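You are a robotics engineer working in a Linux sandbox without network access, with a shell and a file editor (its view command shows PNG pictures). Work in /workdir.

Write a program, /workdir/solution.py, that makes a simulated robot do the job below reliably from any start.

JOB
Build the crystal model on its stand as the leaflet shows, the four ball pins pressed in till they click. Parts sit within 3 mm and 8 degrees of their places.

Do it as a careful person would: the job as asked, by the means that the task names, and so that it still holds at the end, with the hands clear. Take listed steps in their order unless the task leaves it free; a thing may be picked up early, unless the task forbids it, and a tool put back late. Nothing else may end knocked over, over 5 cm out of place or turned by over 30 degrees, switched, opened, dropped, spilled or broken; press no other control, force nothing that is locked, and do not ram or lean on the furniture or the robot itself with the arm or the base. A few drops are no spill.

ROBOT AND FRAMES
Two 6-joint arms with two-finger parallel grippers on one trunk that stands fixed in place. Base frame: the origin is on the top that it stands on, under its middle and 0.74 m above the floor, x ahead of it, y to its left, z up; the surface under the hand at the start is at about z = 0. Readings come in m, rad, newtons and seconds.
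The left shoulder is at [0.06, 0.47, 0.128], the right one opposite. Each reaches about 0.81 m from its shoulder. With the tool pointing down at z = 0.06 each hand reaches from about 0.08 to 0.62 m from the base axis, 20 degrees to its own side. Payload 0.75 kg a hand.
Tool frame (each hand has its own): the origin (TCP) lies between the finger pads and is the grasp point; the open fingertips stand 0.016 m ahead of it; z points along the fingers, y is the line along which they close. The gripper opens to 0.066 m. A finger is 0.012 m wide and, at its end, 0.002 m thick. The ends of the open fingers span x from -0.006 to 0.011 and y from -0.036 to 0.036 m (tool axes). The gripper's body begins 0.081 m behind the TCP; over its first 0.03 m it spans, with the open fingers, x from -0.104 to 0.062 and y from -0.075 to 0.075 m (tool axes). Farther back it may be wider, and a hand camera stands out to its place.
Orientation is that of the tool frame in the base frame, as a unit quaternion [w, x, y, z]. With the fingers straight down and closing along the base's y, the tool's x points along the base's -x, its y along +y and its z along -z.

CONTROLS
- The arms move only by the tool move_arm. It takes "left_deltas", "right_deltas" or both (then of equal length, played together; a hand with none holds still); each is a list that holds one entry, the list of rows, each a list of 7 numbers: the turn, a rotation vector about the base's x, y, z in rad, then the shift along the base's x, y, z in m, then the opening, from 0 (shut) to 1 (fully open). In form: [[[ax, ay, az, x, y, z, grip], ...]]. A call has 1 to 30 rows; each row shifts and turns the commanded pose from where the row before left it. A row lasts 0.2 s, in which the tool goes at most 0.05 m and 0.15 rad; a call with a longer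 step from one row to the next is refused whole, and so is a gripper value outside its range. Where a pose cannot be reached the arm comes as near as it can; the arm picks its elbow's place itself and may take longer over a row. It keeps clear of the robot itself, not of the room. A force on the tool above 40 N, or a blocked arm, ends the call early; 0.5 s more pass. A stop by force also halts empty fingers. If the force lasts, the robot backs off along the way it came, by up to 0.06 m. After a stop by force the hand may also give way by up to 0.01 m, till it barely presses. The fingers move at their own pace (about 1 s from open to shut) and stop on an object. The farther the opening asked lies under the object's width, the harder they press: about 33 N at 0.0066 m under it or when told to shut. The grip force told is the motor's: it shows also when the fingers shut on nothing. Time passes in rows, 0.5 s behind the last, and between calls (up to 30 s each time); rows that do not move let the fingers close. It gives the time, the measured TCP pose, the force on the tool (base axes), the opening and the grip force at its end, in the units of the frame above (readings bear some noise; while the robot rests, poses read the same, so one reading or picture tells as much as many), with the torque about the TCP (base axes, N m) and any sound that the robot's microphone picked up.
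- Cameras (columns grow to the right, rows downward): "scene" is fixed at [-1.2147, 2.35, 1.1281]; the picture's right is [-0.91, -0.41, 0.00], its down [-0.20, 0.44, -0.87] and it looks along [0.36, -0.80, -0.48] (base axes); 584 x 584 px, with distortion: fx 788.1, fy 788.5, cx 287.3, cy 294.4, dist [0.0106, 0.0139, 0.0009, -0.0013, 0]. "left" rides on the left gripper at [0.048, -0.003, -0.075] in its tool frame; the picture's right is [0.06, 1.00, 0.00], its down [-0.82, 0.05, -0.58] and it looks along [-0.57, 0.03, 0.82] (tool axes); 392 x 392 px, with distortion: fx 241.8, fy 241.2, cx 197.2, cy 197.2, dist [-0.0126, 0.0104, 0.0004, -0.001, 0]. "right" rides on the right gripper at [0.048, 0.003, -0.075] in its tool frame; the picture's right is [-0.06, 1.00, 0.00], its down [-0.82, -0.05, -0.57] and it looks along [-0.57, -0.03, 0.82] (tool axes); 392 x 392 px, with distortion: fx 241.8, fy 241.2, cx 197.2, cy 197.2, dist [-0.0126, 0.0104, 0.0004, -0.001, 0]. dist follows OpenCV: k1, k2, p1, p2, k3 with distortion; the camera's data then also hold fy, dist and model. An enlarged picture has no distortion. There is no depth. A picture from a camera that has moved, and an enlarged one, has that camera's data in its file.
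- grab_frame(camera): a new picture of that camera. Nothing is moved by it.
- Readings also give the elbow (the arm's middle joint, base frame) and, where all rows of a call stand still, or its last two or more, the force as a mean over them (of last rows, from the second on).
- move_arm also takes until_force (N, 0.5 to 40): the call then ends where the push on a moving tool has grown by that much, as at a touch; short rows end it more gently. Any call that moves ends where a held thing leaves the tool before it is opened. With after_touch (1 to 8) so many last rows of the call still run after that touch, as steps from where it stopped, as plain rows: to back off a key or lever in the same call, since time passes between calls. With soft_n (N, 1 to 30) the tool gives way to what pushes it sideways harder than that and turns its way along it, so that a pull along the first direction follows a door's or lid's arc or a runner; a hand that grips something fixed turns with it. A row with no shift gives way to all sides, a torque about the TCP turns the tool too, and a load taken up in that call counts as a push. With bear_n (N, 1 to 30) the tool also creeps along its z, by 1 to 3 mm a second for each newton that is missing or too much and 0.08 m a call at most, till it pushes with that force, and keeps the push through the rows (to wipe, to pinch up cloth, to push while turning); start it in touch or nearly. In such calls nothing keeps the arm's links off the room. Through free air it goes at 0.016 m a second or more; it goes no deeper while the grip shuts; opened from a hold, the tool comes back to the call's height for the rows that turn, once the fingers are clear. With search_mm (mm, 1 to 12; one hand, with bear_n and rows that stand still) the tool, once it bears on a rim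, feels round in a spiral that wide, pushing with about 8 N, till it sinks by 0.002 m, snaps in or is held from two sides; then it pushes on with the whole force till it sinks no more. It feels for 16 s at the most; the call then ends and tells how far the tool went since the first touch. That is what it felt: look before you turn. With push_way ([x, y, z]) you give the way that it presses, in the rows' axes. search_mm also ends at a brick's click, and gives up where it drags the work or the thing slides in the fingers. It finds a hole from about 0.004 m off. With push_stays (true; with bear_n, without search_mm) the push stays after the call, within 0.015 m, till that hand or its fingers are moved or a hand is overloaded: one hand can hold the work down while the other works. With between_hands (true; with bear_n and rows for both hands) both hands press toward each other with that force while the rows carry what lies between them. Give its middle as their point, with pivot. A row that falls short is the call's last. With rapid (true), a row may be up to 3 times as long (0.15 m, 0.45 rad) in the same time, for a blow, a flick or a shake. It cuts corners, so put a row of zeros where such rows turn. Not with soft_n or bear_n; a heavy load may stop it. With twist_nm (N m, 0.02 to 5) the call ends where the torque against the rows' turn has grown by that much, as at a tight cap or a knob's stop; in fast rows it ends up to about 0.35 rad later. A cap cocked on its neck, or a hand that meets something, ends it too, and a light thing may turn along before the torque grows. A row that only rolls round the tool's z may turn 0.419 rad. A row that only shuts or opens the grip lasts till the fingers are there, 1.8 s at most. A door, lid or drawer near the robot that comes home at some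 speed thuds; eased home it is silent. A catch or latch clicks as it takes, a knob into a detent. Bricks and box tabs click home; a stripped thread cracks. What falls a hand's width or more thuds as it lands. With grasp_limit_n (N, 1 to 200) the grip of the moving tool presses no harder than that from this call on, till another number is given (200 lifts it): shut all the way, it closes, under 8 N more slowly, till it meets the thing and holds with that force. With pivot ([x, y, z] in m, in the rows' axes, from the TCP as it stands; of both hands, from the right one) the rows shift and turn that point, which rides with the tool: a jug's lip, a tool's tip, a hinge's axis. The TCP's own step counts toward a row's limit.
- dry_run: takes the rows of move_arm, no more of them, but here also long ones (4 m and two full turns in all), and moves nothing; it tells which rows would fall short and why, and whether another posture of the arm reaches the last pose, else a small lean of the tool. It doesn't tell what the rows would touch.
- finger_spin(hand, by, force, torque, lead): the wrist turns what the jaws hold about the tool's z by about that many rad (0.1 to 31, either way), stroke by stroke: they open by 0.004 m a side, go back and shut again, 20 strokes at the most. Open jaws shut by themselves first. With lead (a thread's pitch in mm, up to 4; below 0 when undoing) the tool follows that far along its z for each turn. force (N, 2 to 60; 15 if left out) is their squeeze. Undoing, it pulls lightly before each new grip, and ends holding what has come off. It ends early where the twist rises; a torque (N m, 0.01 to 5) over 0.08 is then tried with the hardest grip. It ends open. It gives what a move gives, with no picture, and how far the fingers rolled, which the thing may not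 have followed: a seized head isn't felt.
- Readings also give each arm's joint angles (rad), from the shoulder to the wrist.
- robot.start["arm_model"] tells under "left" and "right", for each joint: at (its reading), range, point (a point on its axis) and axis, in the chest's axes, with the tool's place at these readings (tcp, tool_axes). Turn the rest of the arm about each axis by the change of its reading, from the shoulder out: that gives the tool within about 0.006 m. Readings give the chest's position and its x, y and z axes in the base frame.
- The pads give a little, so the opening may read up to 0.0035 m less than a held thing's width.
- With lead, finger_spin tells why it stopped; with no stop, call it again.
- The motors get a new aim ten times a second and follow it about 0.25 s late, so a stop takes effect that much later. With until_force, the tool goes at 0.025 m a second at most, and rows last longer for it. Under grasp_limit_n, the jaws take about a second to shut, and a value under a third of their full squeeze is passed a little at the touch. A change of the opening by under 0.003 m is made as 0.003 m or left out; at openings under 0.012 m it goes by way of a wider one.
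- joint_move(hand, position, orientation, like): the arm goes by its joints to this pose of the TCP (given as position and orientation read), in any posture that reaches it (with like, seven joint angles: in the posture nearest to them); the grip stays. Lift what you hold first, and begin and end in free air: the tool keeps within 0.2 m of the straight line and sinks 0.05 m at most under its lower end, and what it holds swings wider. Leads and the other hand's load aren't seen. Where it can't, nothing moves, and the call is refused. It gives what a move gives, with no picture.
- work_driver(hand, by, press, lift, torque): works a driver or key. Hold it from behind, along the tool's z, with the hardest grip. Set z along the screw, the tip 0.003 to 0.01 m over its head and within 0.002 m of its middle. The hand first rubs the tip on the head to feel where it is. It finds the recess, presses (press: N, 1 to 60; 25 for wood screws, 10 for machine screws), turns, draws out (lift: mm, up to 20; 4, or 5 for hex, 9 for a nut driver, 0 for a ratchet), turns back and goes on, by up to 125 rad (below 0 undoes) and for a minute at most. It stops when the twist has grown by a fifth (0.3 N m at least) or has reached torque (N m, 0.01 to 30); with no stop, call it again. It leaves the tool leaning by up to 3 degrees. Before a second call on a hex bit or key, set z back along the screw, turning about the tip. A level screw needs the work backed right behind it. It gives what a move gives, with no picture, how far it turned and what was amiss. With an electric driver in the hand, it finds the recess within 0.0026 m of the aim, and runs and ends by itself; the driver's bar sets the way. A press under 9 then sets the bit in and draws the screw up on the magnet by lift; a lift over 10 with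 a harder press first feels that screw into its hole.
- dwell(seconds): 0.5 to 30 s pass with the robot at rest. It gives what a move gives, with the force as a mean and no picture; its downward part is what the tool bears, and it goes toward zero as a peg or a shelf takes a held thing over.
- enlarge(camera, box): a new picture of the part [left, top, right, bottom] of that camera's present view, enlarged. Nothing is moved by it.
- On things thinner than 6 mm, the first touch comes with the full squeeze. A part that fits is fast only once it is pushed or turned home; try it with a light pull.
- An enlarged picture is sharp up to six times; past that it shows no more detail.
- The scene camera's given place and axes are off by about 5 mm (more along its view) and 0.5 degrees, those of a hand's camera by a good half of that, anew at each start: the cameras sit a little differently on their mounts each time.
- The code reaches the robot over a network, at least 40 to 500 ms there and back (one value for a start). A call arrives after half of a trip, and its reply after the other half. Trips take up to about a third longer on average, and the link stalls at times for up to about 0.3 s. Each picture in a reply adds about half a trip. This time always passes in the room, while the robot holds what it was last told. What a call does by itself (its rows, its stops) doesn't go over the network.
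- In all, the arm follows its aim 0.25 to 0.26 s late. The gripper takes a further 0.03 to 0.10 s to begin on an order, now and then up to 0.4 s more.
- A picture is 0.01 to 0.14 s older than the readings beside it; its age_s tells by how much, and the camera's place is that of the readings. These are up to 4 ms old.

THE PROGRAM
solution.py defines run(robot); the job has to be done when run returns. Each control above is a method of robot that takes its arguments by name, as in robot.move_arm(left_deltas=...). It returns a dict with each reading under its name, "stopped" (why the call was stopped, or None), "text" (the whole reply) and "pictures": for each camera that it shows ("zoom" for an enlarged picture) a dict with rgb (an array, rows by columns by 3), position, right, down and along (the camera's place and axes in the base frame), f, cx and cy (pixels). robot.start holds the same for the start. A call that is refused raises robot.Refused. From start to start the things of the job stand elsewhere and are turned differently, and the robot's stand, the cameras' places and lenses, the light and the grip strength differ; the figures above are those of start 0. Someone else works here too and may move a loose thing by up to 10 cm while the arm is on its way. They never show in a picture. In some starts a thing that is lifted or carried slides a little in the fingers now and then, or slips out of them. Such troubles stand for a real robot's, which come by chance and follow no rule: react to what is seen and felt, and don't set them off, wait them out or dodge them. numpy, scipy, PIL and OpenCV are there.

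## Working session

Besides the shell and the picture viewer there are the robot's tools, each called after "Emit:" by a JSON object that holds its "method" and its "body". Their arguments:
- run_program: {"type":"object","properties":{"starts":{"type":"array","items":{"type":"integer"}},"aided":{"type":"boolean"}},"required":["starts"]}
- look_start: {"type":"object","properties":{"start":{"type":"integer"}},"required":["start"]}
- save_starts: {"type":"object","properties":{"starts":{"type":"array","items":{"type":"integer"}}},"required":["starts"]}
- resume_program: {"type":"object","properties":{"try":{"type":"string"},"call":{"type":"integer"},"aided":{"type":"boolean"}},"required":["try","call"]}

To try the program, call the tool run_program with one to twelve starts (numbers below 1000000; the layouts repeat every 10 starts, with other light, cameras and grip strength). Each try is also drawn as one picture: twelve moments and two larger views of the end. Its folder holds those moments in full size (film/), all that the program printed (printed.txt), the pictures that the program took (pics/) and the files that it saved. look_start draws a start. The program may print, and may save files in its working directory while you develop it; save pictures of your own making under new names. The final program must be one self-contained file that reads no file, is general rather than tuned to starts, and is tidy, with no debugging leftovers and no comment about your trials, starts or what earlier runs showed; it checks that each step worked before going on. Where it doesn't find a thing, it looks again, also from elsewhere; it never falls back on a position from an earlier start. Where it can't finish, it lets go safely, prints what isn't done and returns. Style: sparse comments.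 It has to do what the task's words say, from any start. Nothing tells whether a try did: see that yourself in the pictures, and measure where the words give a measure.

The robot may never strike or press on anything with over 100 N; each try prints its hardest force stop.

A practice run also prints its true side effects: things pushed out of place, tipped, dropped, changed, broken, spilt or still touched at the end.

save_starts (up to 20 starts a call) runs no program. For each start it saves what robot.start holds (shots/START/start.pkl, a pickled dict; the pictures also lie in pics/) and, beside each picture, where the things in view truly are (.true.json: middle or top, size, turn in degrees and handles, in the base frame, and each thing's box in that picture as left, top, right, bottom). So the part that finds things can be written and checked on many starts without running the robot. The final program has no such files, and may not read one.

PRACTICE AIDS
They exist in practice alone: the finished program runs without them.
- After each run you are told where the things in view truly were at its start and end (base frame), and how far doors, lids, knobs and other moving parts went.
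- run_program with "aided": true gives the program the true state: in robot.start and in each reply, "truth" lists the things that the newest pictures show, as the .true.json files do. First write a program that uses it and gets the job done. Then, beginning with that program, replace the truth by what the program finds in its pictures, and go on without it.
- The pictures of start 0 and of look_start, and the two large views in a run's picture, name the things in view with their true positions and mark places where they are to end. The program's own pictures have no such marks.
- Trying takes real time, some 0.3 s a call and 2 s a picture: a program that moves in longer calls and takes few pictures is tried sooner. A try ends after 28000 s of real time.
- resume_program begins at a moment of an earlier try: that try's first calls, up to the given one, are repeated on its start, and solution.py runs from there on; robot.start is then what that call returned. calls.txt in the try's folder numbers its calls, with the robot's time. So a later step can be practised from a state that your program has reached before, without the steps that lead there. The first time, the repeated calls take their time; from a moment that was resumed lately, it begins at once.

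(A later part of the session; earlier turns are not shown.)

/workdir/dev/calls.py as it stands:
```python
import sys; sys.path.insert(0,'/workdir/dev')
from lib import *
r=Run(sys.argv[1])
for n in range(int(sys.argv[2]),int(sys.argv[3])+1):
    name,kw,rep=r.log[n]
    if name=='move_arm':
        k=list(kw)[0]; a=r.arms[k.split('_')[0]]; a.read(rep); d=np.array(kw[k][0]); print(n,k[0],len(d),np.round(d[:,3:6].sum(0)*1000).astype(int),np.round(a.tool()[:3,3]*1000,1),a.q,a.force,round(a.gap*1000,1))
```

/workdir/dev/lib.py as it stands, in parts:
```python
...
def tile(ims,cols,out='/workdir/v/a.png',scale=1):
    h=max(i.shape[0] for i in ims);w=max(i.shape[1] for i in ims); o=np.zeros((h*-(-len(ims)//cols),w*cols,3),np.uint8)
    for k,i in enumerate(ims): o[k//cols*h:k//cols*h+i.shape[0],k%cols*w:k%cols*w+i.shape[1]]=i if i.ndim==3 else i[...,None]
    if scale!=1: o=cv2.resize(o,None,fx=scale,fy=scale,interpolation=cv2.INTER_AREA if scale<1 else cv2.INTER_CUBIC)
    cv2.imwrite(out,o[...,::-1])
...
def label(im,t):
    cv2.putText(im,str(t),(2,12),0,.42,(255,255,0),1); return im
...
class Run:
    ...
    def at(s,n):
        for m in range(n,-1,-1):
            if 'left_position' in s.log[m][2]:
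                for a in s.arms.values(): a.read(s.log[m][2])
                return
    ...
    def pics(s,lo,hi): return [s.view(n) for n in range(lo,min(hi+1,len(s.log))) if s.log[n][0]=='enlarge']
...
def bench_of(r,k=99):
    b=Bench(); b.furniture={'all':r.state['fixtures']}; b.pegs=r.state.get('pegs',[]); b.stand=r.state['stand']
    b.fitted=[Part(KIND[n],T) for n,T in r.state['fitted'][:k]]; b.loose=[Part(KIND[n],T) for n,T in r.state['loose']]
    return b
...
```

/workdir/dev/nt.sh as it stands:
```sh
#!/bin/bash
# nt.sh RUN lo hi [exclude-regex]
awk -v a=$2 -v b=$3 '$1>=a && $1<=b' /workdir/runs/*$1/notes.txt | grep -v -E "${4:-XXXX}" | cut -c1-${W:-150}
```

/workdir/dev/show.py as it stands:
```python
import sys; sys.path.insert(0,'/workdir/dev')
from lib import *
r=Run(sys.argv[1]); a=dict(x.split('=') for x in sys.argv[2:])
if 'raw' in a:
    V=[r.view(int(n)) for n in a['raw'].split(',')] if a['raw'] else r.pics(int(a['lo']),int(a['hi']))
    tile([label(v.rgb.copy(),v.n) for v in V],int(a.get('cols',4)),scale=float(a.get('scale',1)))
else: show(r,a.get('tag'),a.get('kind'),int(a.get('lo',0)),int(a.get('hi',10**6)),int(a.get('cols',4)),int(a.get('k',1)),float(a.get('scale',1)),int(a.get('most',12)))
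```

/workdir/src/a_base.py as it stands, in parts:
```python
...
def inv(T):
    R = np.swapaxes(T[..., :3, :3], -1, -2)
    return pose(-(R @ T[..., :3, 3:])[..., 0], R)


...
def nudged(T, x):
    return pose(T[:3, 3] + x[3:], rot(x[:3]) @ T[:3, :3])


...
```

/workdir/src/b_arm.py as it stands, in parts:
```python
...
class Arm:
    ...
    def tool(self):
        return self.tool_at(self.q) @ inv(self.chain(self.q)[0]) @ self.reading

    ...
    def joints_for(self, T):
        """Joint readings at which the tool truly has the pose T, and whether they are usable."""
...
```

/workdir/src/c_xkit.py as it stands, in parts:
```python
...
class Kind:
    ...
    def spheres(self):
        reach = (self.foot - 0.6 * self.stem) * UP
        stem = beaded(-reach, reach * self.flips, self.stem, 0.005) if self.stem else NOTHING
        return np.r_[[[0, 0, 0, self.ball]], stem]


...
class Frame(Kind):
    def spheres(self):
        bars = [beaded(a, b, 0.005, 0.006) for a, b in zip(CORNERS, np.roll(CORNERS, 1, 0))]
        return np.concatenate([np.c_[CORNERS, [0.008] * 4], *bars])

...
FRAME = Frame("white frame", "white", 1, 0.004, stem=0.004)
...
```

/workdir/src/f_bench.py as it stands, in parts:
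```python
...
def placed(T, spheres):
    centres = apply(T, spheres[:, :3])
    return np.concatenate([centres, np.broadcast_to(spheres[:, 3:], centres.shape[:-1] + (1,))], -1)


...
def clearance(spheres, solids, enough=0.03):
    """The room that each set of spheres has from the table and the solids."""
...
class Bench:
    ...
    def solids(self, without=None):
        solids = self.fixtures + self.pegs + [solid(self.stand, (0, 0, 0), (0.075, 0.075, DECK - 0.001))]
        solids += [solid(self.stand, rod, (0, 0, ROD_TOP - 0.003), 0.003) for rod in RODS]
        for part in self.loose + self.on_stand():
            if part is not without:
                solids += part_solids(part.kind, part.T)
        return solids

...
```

```bash
cd /workdir && W=150 dev/nt.sh 017_start70 429 458 "red ball|CALL|held axis"; W=150 dev/nt.sh 017_start79 290 369 "red ball|CALL|held axis|hold |stand 0"; python3 - <<'E'
import sys; sys.path.insert(0,'dev')
from lib import *
r=Run('017_start70'); ims=[label(v.rgb.copy(),v.n) for v in r.pics(428,458)][:10]
r=Run('017_start79'); ims+=[label(v.rgb.copy(),v.n) for v in r.pics(338,369)][:10]
tile(ims,5,scale=0.62)
E
```

```text
433 pin top 0.149 [-2.37 -4. 5.42]
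433 HALT a part has gone from its place
433 ==== ball pin 1
439 stock {}
439 ==== ball pin 1
441 pin top 1 [-2.78 -3.34 6.47]
446 push 4 [ 1.6 -2.8 11.4] [-0.35 1.32 -1.73]
449 seated 0.947 57 [-0. -0. -0. -1.81 -2.22 1.84]
451 seated 0.959 121 [ 0. -0. -0. -1.81 -2.18 1.73]
453 seated 0.984 128 [-0. -0. -0. -1.83 -2.15 1.76]
455 seated 0.953 128 [-0. -0. -0. -1.62 -2.61 1.09]
457 HALT a part has gone from its place
457 ==== ball pin 1
292 last look 0.947 [ 0. -0. 0. 1.54 0.43 -1.17]
295 gripped 28.1 [-3.24 -1.04 5.62 -0. -0.52 -0.75] [ 6.6 2.4 10.6]
301 put down [ 0.16 -0.04 0.01] [ 0.89 -1.4 -6.66 1.62 -1.19 -0.28] [1.3 3.3 6.6]
303 ==== ball pin 3
307 inspect ball pin [157.89 -46.82 14.97] [0.56 0.81 0.16] 1
307 shaft [0.56 0.82 0.13] 0.4
307 plan left 4.32 3.14 lean 37.2 [-0.67 -0.36 -0.65] [3. 0. 9.] 0.048 [0.26 0.03 0.09] 0
311 last look 1 [-0. 0. 0. -0.32 -0.06 -0.71]
314 gripped 27.1 [-3.35 -5.86 3.17 0.8 -0.99 1.05] [-2.3 6.3 2.9]
315 ==== ball pin 3
328 entered [[-0.67 0.51 -5.27]] [-1.6 0.5 11. ]
329 down 0 [ 1.43 -12.56 -5.66 1.91 0.77 5.4 ] [-0.9 1.2 10.3]
334 pin top 1 [2.21 0.5 5.92]
340 push 4 [ 5.5 -9.8 17.2] [ 0.12 0.2 -0.89]
341 push 8 [-1. 2.8 14.2] [-0.14 0.74 -0.9 ]
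342 push 12 [-3.6 9.7 14. ] [-0.74 2.01 -0.92]
343 push 16 [ 0.3 0.5 17.5] [-0.62 1.76 -4.44]
346 seated 1 48 [-0. -0. -0. 3.04 0.53 0.47]
348 seated 0.946 112 [ 0. 0. -0. 3.03 0.48 0.58]
350 seated 0.969 128 [ 0. 0. -0. 3.14 0.32 0.54]
352 seated 0.969 128 [-0. 0. -0. 3.17 0.49 0.89]
354 HALT a part has gone from its place
354 ==== ball pin 3
360 stock {}
360 ==== ball pin 3
362 seated 1 64 [-0. 0. -0. 3.35 -0.53 -0.51]
364 seated 0.984 128 [ 0. -0. 0. 3.37 0.04 0.52]
366 seated 0.914 128 [ 0. -0. 0. 2.94 0.33 1.52]
368 HALT a part has gone from its place
368 ==== ball pin 3
```

View /workdir/v/a.png

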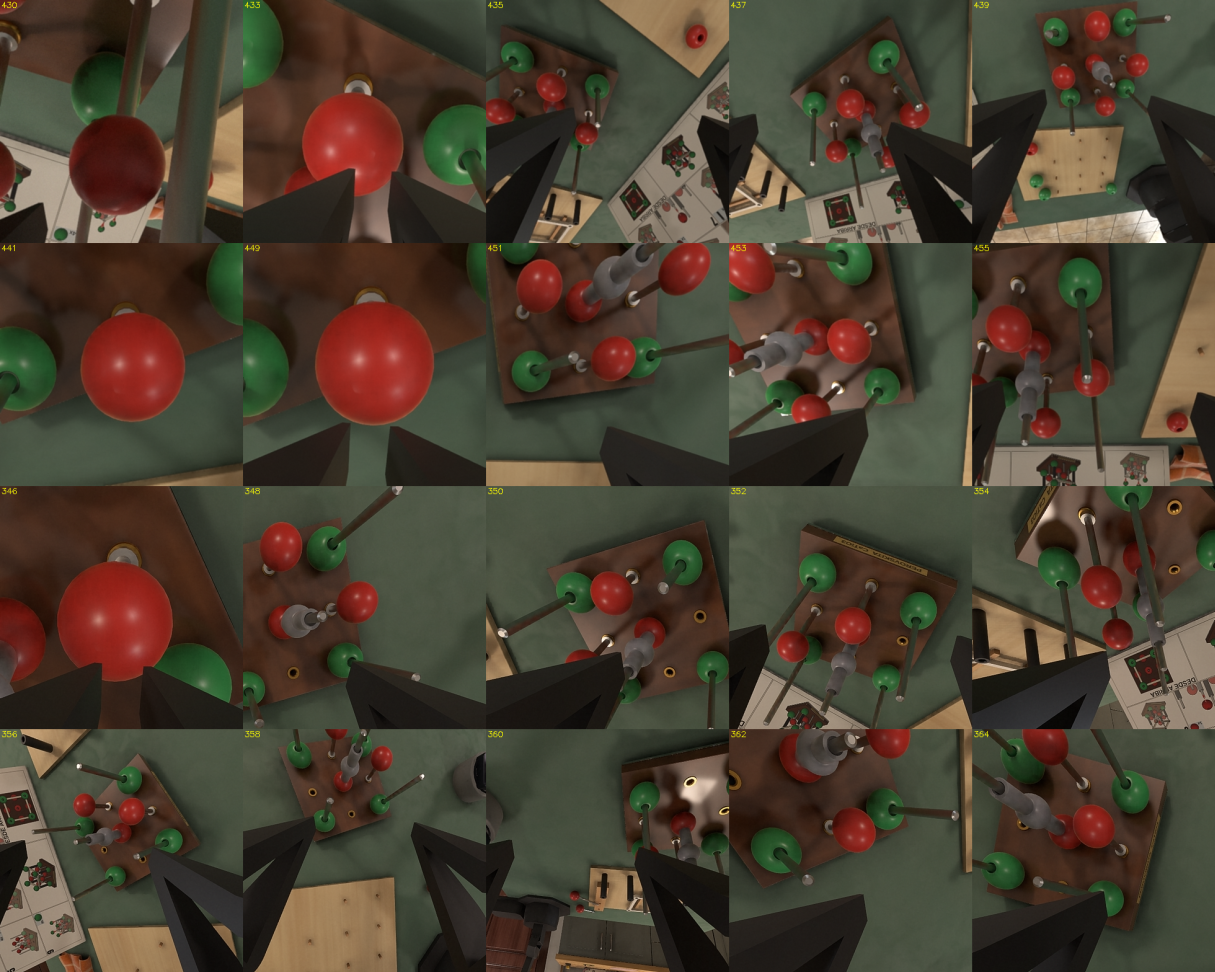

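```bash
cd /workdir && W=150 dev/nt.sh 017_start70 393 433 "red ball|CALL|held axis|hold True"; python3 dev/calls.py 017_start70 426 433; echo; W=170 dev/nt.sh 017_start75 276 292 "red ball|held axis"; python3 dev/calls.py 017_start75 284 293; W=170 dev/nt.sh 017_start77 322 337 "red ball|held axis"; python3 dev/calls.py 017_start77 328 337
```

```text
395 inspect ball pin [ 250.76 -426.97 16.42] [ 0.37 -0.93 -0.03] 0.966
395 shaft [ 0.36 -0.93 -0.01] 0.328
395 plan right 3.55 1.78 lean 45.3 [-0.71 -0.19 -0.67] [3. 0. 7.] 0.048 [0.29 0.12 0.09] 0
398 last look 1 [ 0. 0. -0. 0.24 -0.6 -0.29]
401 gripped 27 [ 1.7 -0.2 4.21 0.35 0.15 -0.24] [ 2.9 -1. 5.3]
402 ==== ball pin 1
405 stand 0.831 178 {'brass': 12, 'wood': 42, 'red': 42, 'green': 37, 'light': 15} [ 0.22 0.69 -2.98 0.4 -0.07 -0.42]
409 hover stand 0.462 65 {'brass': 1, 'wood': 14, 'green': 9, 'red': 2, 'light': 4} [-0.09 0.05 -1.12 -0.61 0.3 0.06]
411 stand 0.91 155 {'brass': 21, 'wood': 32, 'red': 34, 'green': 35, 'light': 19} [-0.43 2.2 0.92 -0.09 0.29 -0.52]
411 HALT the stand was not where it had been
411 ==== ball pin 1
414 stand 0.899 159 {'brass': 21, 'wood': 33, 'red': 32, 'green': 37, 'light': 20} [-0.16 2. -0.17 0.04 0.16 -0.46]
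418 hover stand 0.588 51 {'brass': 1, 'wood': 14, 'green': 6, 'red': 2, 'light': 7} [-0.19 0.16 -1.55 -0.26 -0.23 -0.17]
426 entered [[ 0.45 -0.84 -5.58]] [1.3 4. 6.9]
427 down 0 [ 3.7 -17.5 1.74 1.85 0.77 5.4 ] [-0.2 3.1 6.8]
433 pin top 0.149 [-2.37 -4. 5.42]
433 HALT a part has gone from its place
433 ==== ball pin 1
427 r 6 [ 2  0 -5] [288.7 119.7 102.2] [ 1.42  0.84  0.92 -0.94  1.16  1.2 ] [-0.2  3.1  6.8] 27.0
428 r 2 [0 0 0] [287.8 119.8  97.6] [ 1.42  0.85  0.92 -0.94  1.16  1.2 ] [-0.5  1.4  3.6] 38.9
429 r 7 [-1 -1 55] [286.4 118.4 122.8] [ 1.42  0.82  0.88 -0.9   1.21  1.14] [ 2.   4.1 -5.5] 38.9
431 r 27 [  57 -589  128] [ 359.4 -469.3  283.8] [ 0.02 -0.16  1.57 -0.05  1.77  0.04] [10.4  0.8  6.2] 38.9
432 l 18 [ -62 -361 -143] [294.3 117.7 148.1] [ 1.    0.25  1.52 -0.04  1.34 -0.11] [ 1.5 -2.1  5.2] 8.1

280 push 4 [ 9. 16. 6.3] [-1.24 -1.99 -0.99]
281 push 8 [11.1 15.1 10.4] [-1.98 -3.17 -2.2 ]
282 push 12 [-3. -4.9 4.6] [-2.41 -3.84 -2.93]
283 push 16 [ 3.8 6.2 10.7] [-2.2 -3.5 -2.27]
284 push 20 [ 5.8 6.9 15.4] [-1.97 -3.88 -3.45]
285 push 24 [-4.2 -5.7 13. ] [-2.82 -5.21 -3.18]
286 push 28 [-3. -5.8 16.5] [-3.03 -5.54 -3.7 ]
287 push 32 [ 9.3 14.2 29.1] [-2.93 -5.39 -4.64]
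288 push 36 [ 3.8 5.6 24.8] [-3.25 -5.9 -5.34]
289 CALL ['stopped in row 2 (right hand): the force on the tool passed its limit at 40 N (the readings are from after the stop); the commanded pose is now the measured on
290 HALT the right arm's move ended early: stopped in row 2 (right hand): the force on the tool passed its limit at 40 N (the readings are from after the stop); the comma
290 ==== ball pin 4
292 pin top 0.936 [ 0.23 -0.22 3.47]
284 r 2 [-1 -1 -7] [357.6  12.3 123.9] [ 1.01  0.68  0.91  0.04  1.35 -2.19] [ 5.8  6.9 15.4] 6.9
285 r 2 [-1 -1 -7] [357.   11.2 123.8] [ 1.01  0.68  0.91  0.04  1.35 -2.19] [-4.2 -5.7 13. ] 6.6
286 r 2 [-1 -1 -7] [356.6  10.3 123.3] [ 1.01  0.68  0.9   0.04  1.36 -2.19] [-3.  -5.8 16.5] 6.4
287 r 2 [-1 -1 -7] [356.6  10.9 122.6] [ 1.01  0.68  0.91  0.04  1.35 -2.19] [ 9.3 14.2 29.1] 6.5
288 r 2 [-1 -1 -7] [356.6  10.7 122.5] [ 1.01  0.68  0.91  0.04  1.35 -2.19] [ 3.8  5.6 24.8] 6.1
289 r 2 [-1 -2 -7] [356.4  10.5 122.8] [ 1.01  0.68  0.91  0.04  1.35 -2.19] [-3.9 -7.1 -1.2] 6.9
290 r 8 [ 3  6 20] [360.1  15.7 147. ] [ 1.01  0.71  0.76  0.04  1.46 -2.19] [-12.5 -20.   -7.1] 7.2
291 r 2 [-2 -2 17] [359.6  15.5 145.3] [ 1.01  0.71  0.77  0.04  1.46 -2.18] [12.2 20.1  4.6] 7.2
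293 r 2 [0 0 0] [359.6  15.5 145.7] [ 1.01  0.71  0.77  0.04  1.46 -2.18] [13.3 20.4  4.8] 7.2
322 down 0 [-12.18 6.34 5.73 -1.32 -1.48 6.46] [-1.5 1. 10.4]
327 pin top 0.812 [-1.87 -1.05 5.83]
331 push 4 [ 3.9 -9.6 20.1] [-0.51 -0.28 -0.87]
332 push 8 [ 1.6 -2.3 18.2] [-1.38 0.45 -1.16]
333 push 12 [ 1.7 -4.4 20.9] [-1.38 0.45 -1.16]
334 CALL ['heard: snap', 'stopped in row 2 (left hand): the force on the tool passed its limit at 40 N (the readings are from after the stop); the commanded pose is now t
335 HALT the left arm's move ended early: stopped in row 2 (left hand): the force on the tool passed its limit at 40 N (the readings are from after the stop); the command
335 ==== ball pin 3
337 seated 1 64 [-0. -0. 0. -1.78 -0.53 0.89]
337 ==== ball pin 2
328 l 2 [0 0 0] [284.3  87.7 148.2] [ 1.04  0.3   1.44 -0.    1.41 -1.89] [0.6 1.2 1.7] 7.2
329 l 7 [ -1   0 -17] [283.6  88.5 133.9] [ 1.04  0.3   1.49 -0.01  1.36 -1.87] [ 1.3 -2.9  4.5] 7.2
330 l 8 [  1   1 -13] [285.3  86.2 125.8] [ 1.04  0.31  1.5  -0.    1.32 -1.88] [ 5.4 -9.6 16.1] 7.2
331 l 2 [-1  1 -4] [285.   86.  125.4] [ 1.04  0.31  1.5   0.    1.32 -1.88] [ 3.9 -9.6 20.1] 7.2
332 l 2 [-1  1 -4] [284.5  86.5 125.3] [ 1.04  0.31  1.51  0.    1.32 -1.88] [ 1.6 -2.3 18.2] 7.2
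333 l 2 [-1  1 -4] [284.5  86.6 125.1] [ 1.04  0.31  1.51  0.    1.32 -1.88] [ 1.7 -4.4 20.9] 7.2
334 l 2 [-1  1 -4] [283.7  88.5 121.1] [ 1.04  0.31  1.51  0.    1.32 -1.88] [-3.1  5.6 -1.3] 7.5
335 l 8 [ 2  0 40] [285.9  88.4 148. ] [ 1.04  0.3   1.44 -0.01  1.41 -1.88] [ 0.7  1.  -5.9] 7.2
336 l 8 [14 36 92] [299.1 120.7 245.4] [ 1.02  0.11  1.38 -0.1   1.51 -1.64] [ 2.3 -4.1 -1.6] 66.1
```

```bash
cd /workdir && W=190 dev/nt.sh 017_start75 690 741 "red ball|held axis"; W=190 dev/nt.sh 017_start74 664 696 "red ball|held axis|held fit"; python3 dev/show.py 017_start75 lo=704 hi=733 most=15 scale=0.62 cols=5
```

```text
690 down 0 [ 0.36 3.06 -0.24 0.2 -0.02 1.37] [ 1.6 -0.3 4.8]
693 seated 1 64 [-0. -0. 0. 0.13 -0. 0.07]
693 ==== white frame 1
698 inspect white frame [ 342.08 -298.25 21.84] [0. 0.01 1. ] 0.78
698 plan right 0.84 0.754 lean 0.288 [-0. 0. -1.] [ 3. -50. 9.] 0.026 [0.32 0.05 0.12] 0
701 last look 0.816 [ 3.82 -2.08 -0.39 0.5 0.29 0.45]
704 gripped 6.9 [-1.12 3.34 -0.26 -0.15 -0.06 -1.38] [-0.6 0.3 3.9]
705 ==== white frame 1
706 held fit 0.529 34 [0.49 0.53 0.37 0.44 0.45 0.42 0.17 0.33]
706 hold False [0. 0. 0. 0. 0. 0.]
707 held fit 0.771 35 [0.6 0.77 0.29 0.45 0.11 0.16 0.28 0.21]
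707 hold True [-18.24 -16.67 -3.05 -0.13 -0.03 -0.62]
709 held fit 0.111 27 [0.11 0.11 0.1 0.19 0.11 0.14 0.22 0.11]
709 hold False [0. 0. 0. 0. 0. 0.]
710 held fit 0.115 26 [0.11 0.12 0.17 0.11 0.09 0.16 0.07 0.13]
710 hold False [0. 0. 0. 0. 0. 0.]
711 hover stand 0.602 118 {'brass': 7, 'wood': 25, 'red': 28, 'green': 4, 'light': 7} [-0.03 0. -0.18 0.48 0.23 0.04]
717 held fit 0.0741 27 [0.07 0.07 0.08 0.15 0.08 0.11 0.09 0.1 ]
717 hold False [0. 0. 0. 0. 0. 0.]
719 held fit 0.0357 28 [0.04 0.04 0.08 0.12 0.09 0.12 0.08 0.14]
719 hold False [0. 0. 0. 0. 0. 0.]
719 entered [[ 0.28 -0.74 -1.47] [ 0.28 -0.43 -1.54] [-0.03 -0.41 0.28] [-0.03 -0.72 0.35]] [3.3 6.4 5.9]
720 HALT the white frame did not go on
720 ==== white frame 1
721 held fit 0.185 27 [0.07 0.19 0.13 0.16 0.09 0.16 0.07 0.19]
721 hold False [0. 0. 0. 0. 0. 0.]
722 held fit 0.111 27 [0.07 0.11 0.05 0.19 0.18 0.11 0.1 0.03]
722 hold False [0. 0. 0. 0. 0. 0.]
725 stand 0.283 145 {'brass': 7, 'wood': 4, 'green': 3, 'red': 14, 'light': 13} [-0.66 2.22 68.88 2.79 -3.85 1.97]
728 stand 0.471 206 {'brass': 8, 'wood': 22, 'red': 29, 'green': 18, 'light': 20} [-4.68 0.15 24.53 1.98 0.27 0.09]
730 stand 0.777 157 {'brass': 11, 'wood': 17, 'red': 49, 'green': 17, 'light': 28} [-5.35 3.43 18.5 1.46 0.11 -0.08]
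731 held fit 0.0667 30 [0.03 0.07 0.06 0.07 0.02 0.04 0.07 0.07]
731 hold False [0. 0. 0. 0. 0. 0.]
732 held fit 0.256 39 [0.07 0.1 0.04 0.07 0.09 0.26 0.12 0.18]
732 hold False [0. 0. 0. 0. 0. 0.]
733 held fit 0.103 29 [0.1 0.07 0.06 0.08 0.05 0.08 0.06 0.07]
733 hold False [0. 0. 0. 0. 0. 0.]
733 HALT there is no room to put the white frame down
733 ==== white frame 1
734 held fit 0.069 29 [0.03 0.07 0.06 0.12 0.1 0.12 0.05 0.07]
734 hold False [0. 0. 0. 0. 0. 0.]
735 held fit 0.195 41 [0.07 0.03 0.04 0.03 0.05 0.2 0.12 0.17]
735 hold False [0. 0. 0. 0. 0. 0.]
737 stand 0.698 159 {'brass': 11, 'wood': 25, 'red': 44, 'green': 29, 'light': 2} [-4.09 0.82 6.58 0.2 -0.24 -0.23]
738 held fit 0.286 28 [0.11 0.15 0.24 0.23 0.2 0.2 0.14 0.29]
738 hold False [0. 0. 0. 0. 0. 0.]
739 held fit 0.308 26 [0. 0.19 0.18 0.31 0.18 0.22 0.1 0.18]
739 hold False [0. 0. 0. 0. 0. 0.]
740 held fit 0.24 25 [0.07 0.24 0.28 0.24 0.15 0.19 0.14 0.29]
740 hold False [0. 0. 0. 0. 0. 0.]
740 HALT there is no room to put the white frame down
740 ==== white frame 1
741 held fit 0.24 25 [0.07 0.24 0.16 0.2 0.12 0.2 0.19 0.15]
741 hold False [0. 0. 0. 0. 0. 0.]
666 gripped 6.9 [ 1.22 -5.23 -3.38 0.76 0.3 0.43] [-9. -6.9 0.4]
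667 ==== white frame 1
668 hold True [ 7.14 -42.76 -5.11 1.7 -0.18 1.37]
671 hold True [ 3.52 37.73 9.58 -2.5 -0.04 -0.42]
672 hover stand 0.794 102 {'brass': 2, 'wood': 20, 'red': 44, 'green': 10, 'light': 5} [-0.15 -0.16 1.47 -0.42 -0.55 -0.3 ]
677 hold True [-0.19 4.31 3.16 -0.03 0.17 0.08]
679 hold True [ 1.42 1.42 -1.15 -0.04 0.18 -0.13]
679 entered [[ 0.81 0.17 -1.86] [ 0.84 -0.34 0.52] [ 1.37 -0.33 1.43] [ 1.34 0.17 -0.95]] [12.8 22.1 9.6]
680 HALT the white frame did not go on
680 ==== white frame 1
681 hold True [ 0.31 1.61 -1.98 0.01 -0.22 -0.14]
683 hold True [ 1.51 -1.28 2.01 0.02 0.17 -0.23]
684 hover stand 0.821 106 {'brass': 5, 'wood': 22, 'red': 45, 'green': 10, 'light': 5} [-0.53 -0.25 -0.51 0.11 0.4 -0.18]
689 hold True [-1.85 1.97 0.55 -0.15 -0.06 0.1 ]
691 hold True [ 5.05 -8.1 2.09 0.35 -0.16 0.48]
691 entered [[ 0.68 0.41 -9.35] [ 0.68 0.26 -9.78] [ 0.84 0.26 -10.75] [ 0.84 0.41 -10.32]] [11.6 18.1 5.7]
692 down 0 [-1.69 -1.69 4.39 -0.83 -0.31 3.21] [13.1 22.1 4.5]
695 seated 0.926 121 [ 0.16 1.83 4.02 -0.26 -0.33 0.34]
695 ==== green bead 4
```

View /workdir/v/a.png

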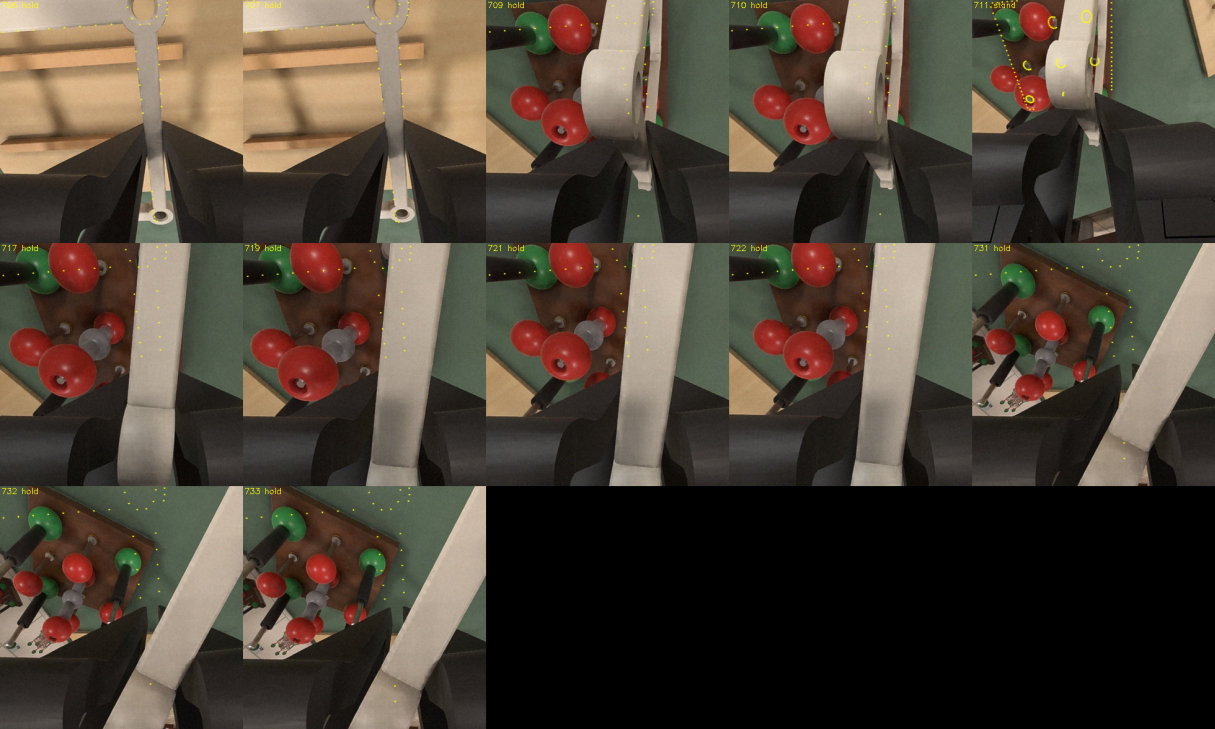

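```bash
cd /workdir && python3 dev/calls.py 017_start75 702 724; python3 - <<'E'
import sys; sys.path.insert(0,'dev')
from lib import *
r=Run('017_start75'); a=r.arms['right']; r.at(707)
n,t,k,Th,vs=[x for x in r.kept if x[0]==707][0]; hold=inv(a.tool())@Th; print(hold[:3,3]*1000)
T=a.tool(); b=bench_of(r); b.stand=[x for x in r.kept if x[1]=='stand' and x[0]<700][-1][3]
print(r.log[708][2]['text'][-600:])
for row in r.log[708][1]['right_deltas'][0]:
    T=nudged(T,np.array(row[:6])); S=placed(T@hold,FRAME.spheres())
    print(T[:3,3]*1000,a.joints_for(T)[0],'%.1f %.1f'%(1000*(S[:,2]-S[:,3]).min(),1000*clearance(S,b.solids(),0.06)))
E
```

```text
702 r 8 [  1   1 -32] [ 345.6 -248.5   43.5] [0.67 0.19 1.97 0.02 0.94 0.62] [2.5 2.4 5.2] 25.7
703 r 8 [  1   0 -12] [ 346.5 -247.8   30.3] [0.67 0.22 1.99 0.01 0.9  0.63] [2.1 1.6 5.1] 25.7
704 r 2 [0 0 0] [ 346.2 -248.    29.4] [0.67 0.22 1.99 0.01 0.9  0.63] [-0.6  0.3  3.9] 6.9
705 r 9 [ 6  4 59] [ 348.  -246.2   73. ] [0.67 0.14 1.93 0.01 1.03 0.63] [-1.  -2.  -7.7] 6.9
708 r 28 [-66 247 113] [296.7   2.4 183. ] [ 1.12  0.67  0.72 -0.01  1.7  -1.53] [11.6 17.3  8.6] 5.6
712 r 7 [ -2   2 -13] [291.7   4.5 168.4] [ 1.12  0.64  0.81  0.    1.62 -1.53] [10.8 18.5  8.3] 5.1
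713 r 2 [  5   2 -14] [292.2   5.1 169.2] [ 1.12  0.65  0.8   0.    1.63 -1.53] [ -8.8 -19.1  -4.8] 4.8
714 r 2 [ 0 -3  3] [293.5   4.1 166.4] [ 1.12  0.65  0.81 -0.    1.63 -1.53] [5.1 8.2 5.1] 4.8
715 r 2 [-2  1 14] [291.6   4.5 168.9] [ 1.13  0.65  0.8  -0.    1.64 -1.53] [5.6 9.5 1.5] 4.8
716 r 2 [ 2 -2 -4] [293.7   3.5 166.7] [ 1.12  0.64  0.81  0.    1.63 -1.53] [ 1.   1.9 -1.8] 4.8
718 r 8 [ -2   2 -17] [292.9   4.6 161. ] [ 1.12  0.62  0.87 -0.    1.57 -1.53] [3.3 6.4 5.9] 4.7
720 r 8 [ 2  2 21] [292.7   5.5 182.9] [ 1.12  0.65  0.74  0.    1.68 -1.53] [-10.3 -21.1 -10. ] 4.7
723 r 7 [19  6 32] [310.3  15.8 194.9] [ 1.09  0.62  0.76  0.04  1.57 -1.58] [ 7.  15.9  3.1] 5.5
[  2.87 -50.03   8.38]
0.183, 0.0, 1.602, -0.038, 1.717, 0.038]
left_elbow: [0.064, 0.4699, 0.434]
right_position: [0.2968, 0.0126, 0.1837]
right_orientation: [-0.026, 0.969, -0.244, 0.008]
right_force: [11.6, 17.3, 8.6]
right_torque: [-0.46, -0.1, -0.05]
right_finger_gap: 0.0056
right_gripper_force: 27.3
right_joint angles: [1.117, 0.665, 0.0, 0.721, -0.007, 1.702, -1.534]
right_elbow: [0.162, -0.2621, 0.3281]
right joints allow a turn about the tool's z of: [4.538, -1.396]
chest position: [-0.0001, -0.0001, 0.1281]
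chest axes: [[1.0, 0.0, 0.0], [0.0, 1.0, 0.0], [0.0, 0.0, 1.0]]
stops so far: 1, the hardest at 40 N
[ 349.8  -244.86   85.93] [0.67 0.13 1.9  0.01 1.07 0.63] 67.3 52.4
[ 350.98 -243.93  108.16] [0.67 0.1  1.85 0.01 1.14 0.63] 89.4 60.0
[ 350.46 -244.35  142.35] [0.67 0.07 1.78 0.01 1.25 0.62] 123.6 60.0
[ 347.22 -246.94  176.23] [0.66 0.03 1.71 0.01 1.35 0.62] 157.4 60.0
[ 347.69 -239.27  179.78] [0.68 0.06 1.66 0.01 1.41 0.56] 164.3 60.0
[ 349.84 -225.65  182.51] [ 0.71  0.09  1.61 -0.    1.42  0.46] 166.7 60.0
[ 351.38 -211.91  184.94] [ 0.74  0.12  1.56 -0.01  1.43  0.35] 168.9 60.0
[ 352.28 -198.09  187.06] [ 0.77  0.15  1.52 -0.02  1.44  0.24] 170.8 60.0
[ 352.54 -184.22  188.87] [ 0.8   0.18  1.47 -0.03  1.45  0.14] 172.4 60.0
[ 352.16 -170.34  190.37] [ 0.83  0.21  1.43 -0.04  1.46  0.03] 173.8 60.0
[ 351.13 -156.47  191.57] [ 0.85  0.23  1.39 -0.04  1.47 -0.08] 174.9 55.0
[ 349.45 -142.65  192.47] [ 0.88  0.26  1.35 -0.05  1.47 -0.19] 175.7 50.5
[ 347.13 -128.92  193.06] [ 0.9   0.28  1.31 -0.05  1.48 -0.3 ] 176.3 52.1
[ 344.16 -115.31  193.35] [ 0.93  0.31  1.27 -0.06  1.48 -0.41] 176.7 52.9
[ 340.55 -101.85  193.35] [ 0.96  0.33  1.24 -0.06  1.48 -0.52] 176.8 40.2
[336.31 -88.58 193.06] [ 0.98  0.36  1.2  -0.06  1.48 -0.64] 176.7 31.4
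[331.43 -75.53 192.48] [ 1.    0.38  1.17 -0.06  1.48 -0.75] 176.3 28.8
[325.94 -62.73 191.61] [ 1.03  0.4   1.14 -0.07  1.48 -0.86] 175.7 32.2
[319.84 -50.22 190.47] [ 1.05  0.42  1.11 -0.06  1.48 -0.98] 174.9 35.8
[313.14 -38.02 189.04] [ 1.07  0.44  1.08 -0.06  1.48 -1.09] 173.5 30.6
[305.87 -26.18 187.35] [ 1.1   0.46  1.05 -0.06  1.48 -1.2 ] 171.5 25.1
[298.02 -14.71 185.4 ] [ 1.12  0.48  1.03 -0.06  1.47 -1.32] 169.2 22.0
[289.64  -3.66 183.18] [ 1.14  0.5   1.01 -0.05  1.47 -1.43] 166.6 15.6
[284.8    2.24 181.85] [ 1.15  0.51  0.99 -0.05  1.47 -1.5 ] 165.0 14.7
[282.29   0.67 190.54] [ 1.16  0.48  1.02 -0.05  1.44 -1.51] 173.8 24.0
[281.67   1.08 187.08] [ 1.16  0.48  1.03 -0.05  1.43 -1.5 ] 170.5 20.9
[281.67   1.1  185.82] [ 1.16  0.48  1.04 -0.05  1.43 -1.5 ] 169.3 19.8
[281.67   1.1  185.82] [ 1.16  0.48  1.04 -0.05  1.43 -1.5 ] 169.3 19.8
```

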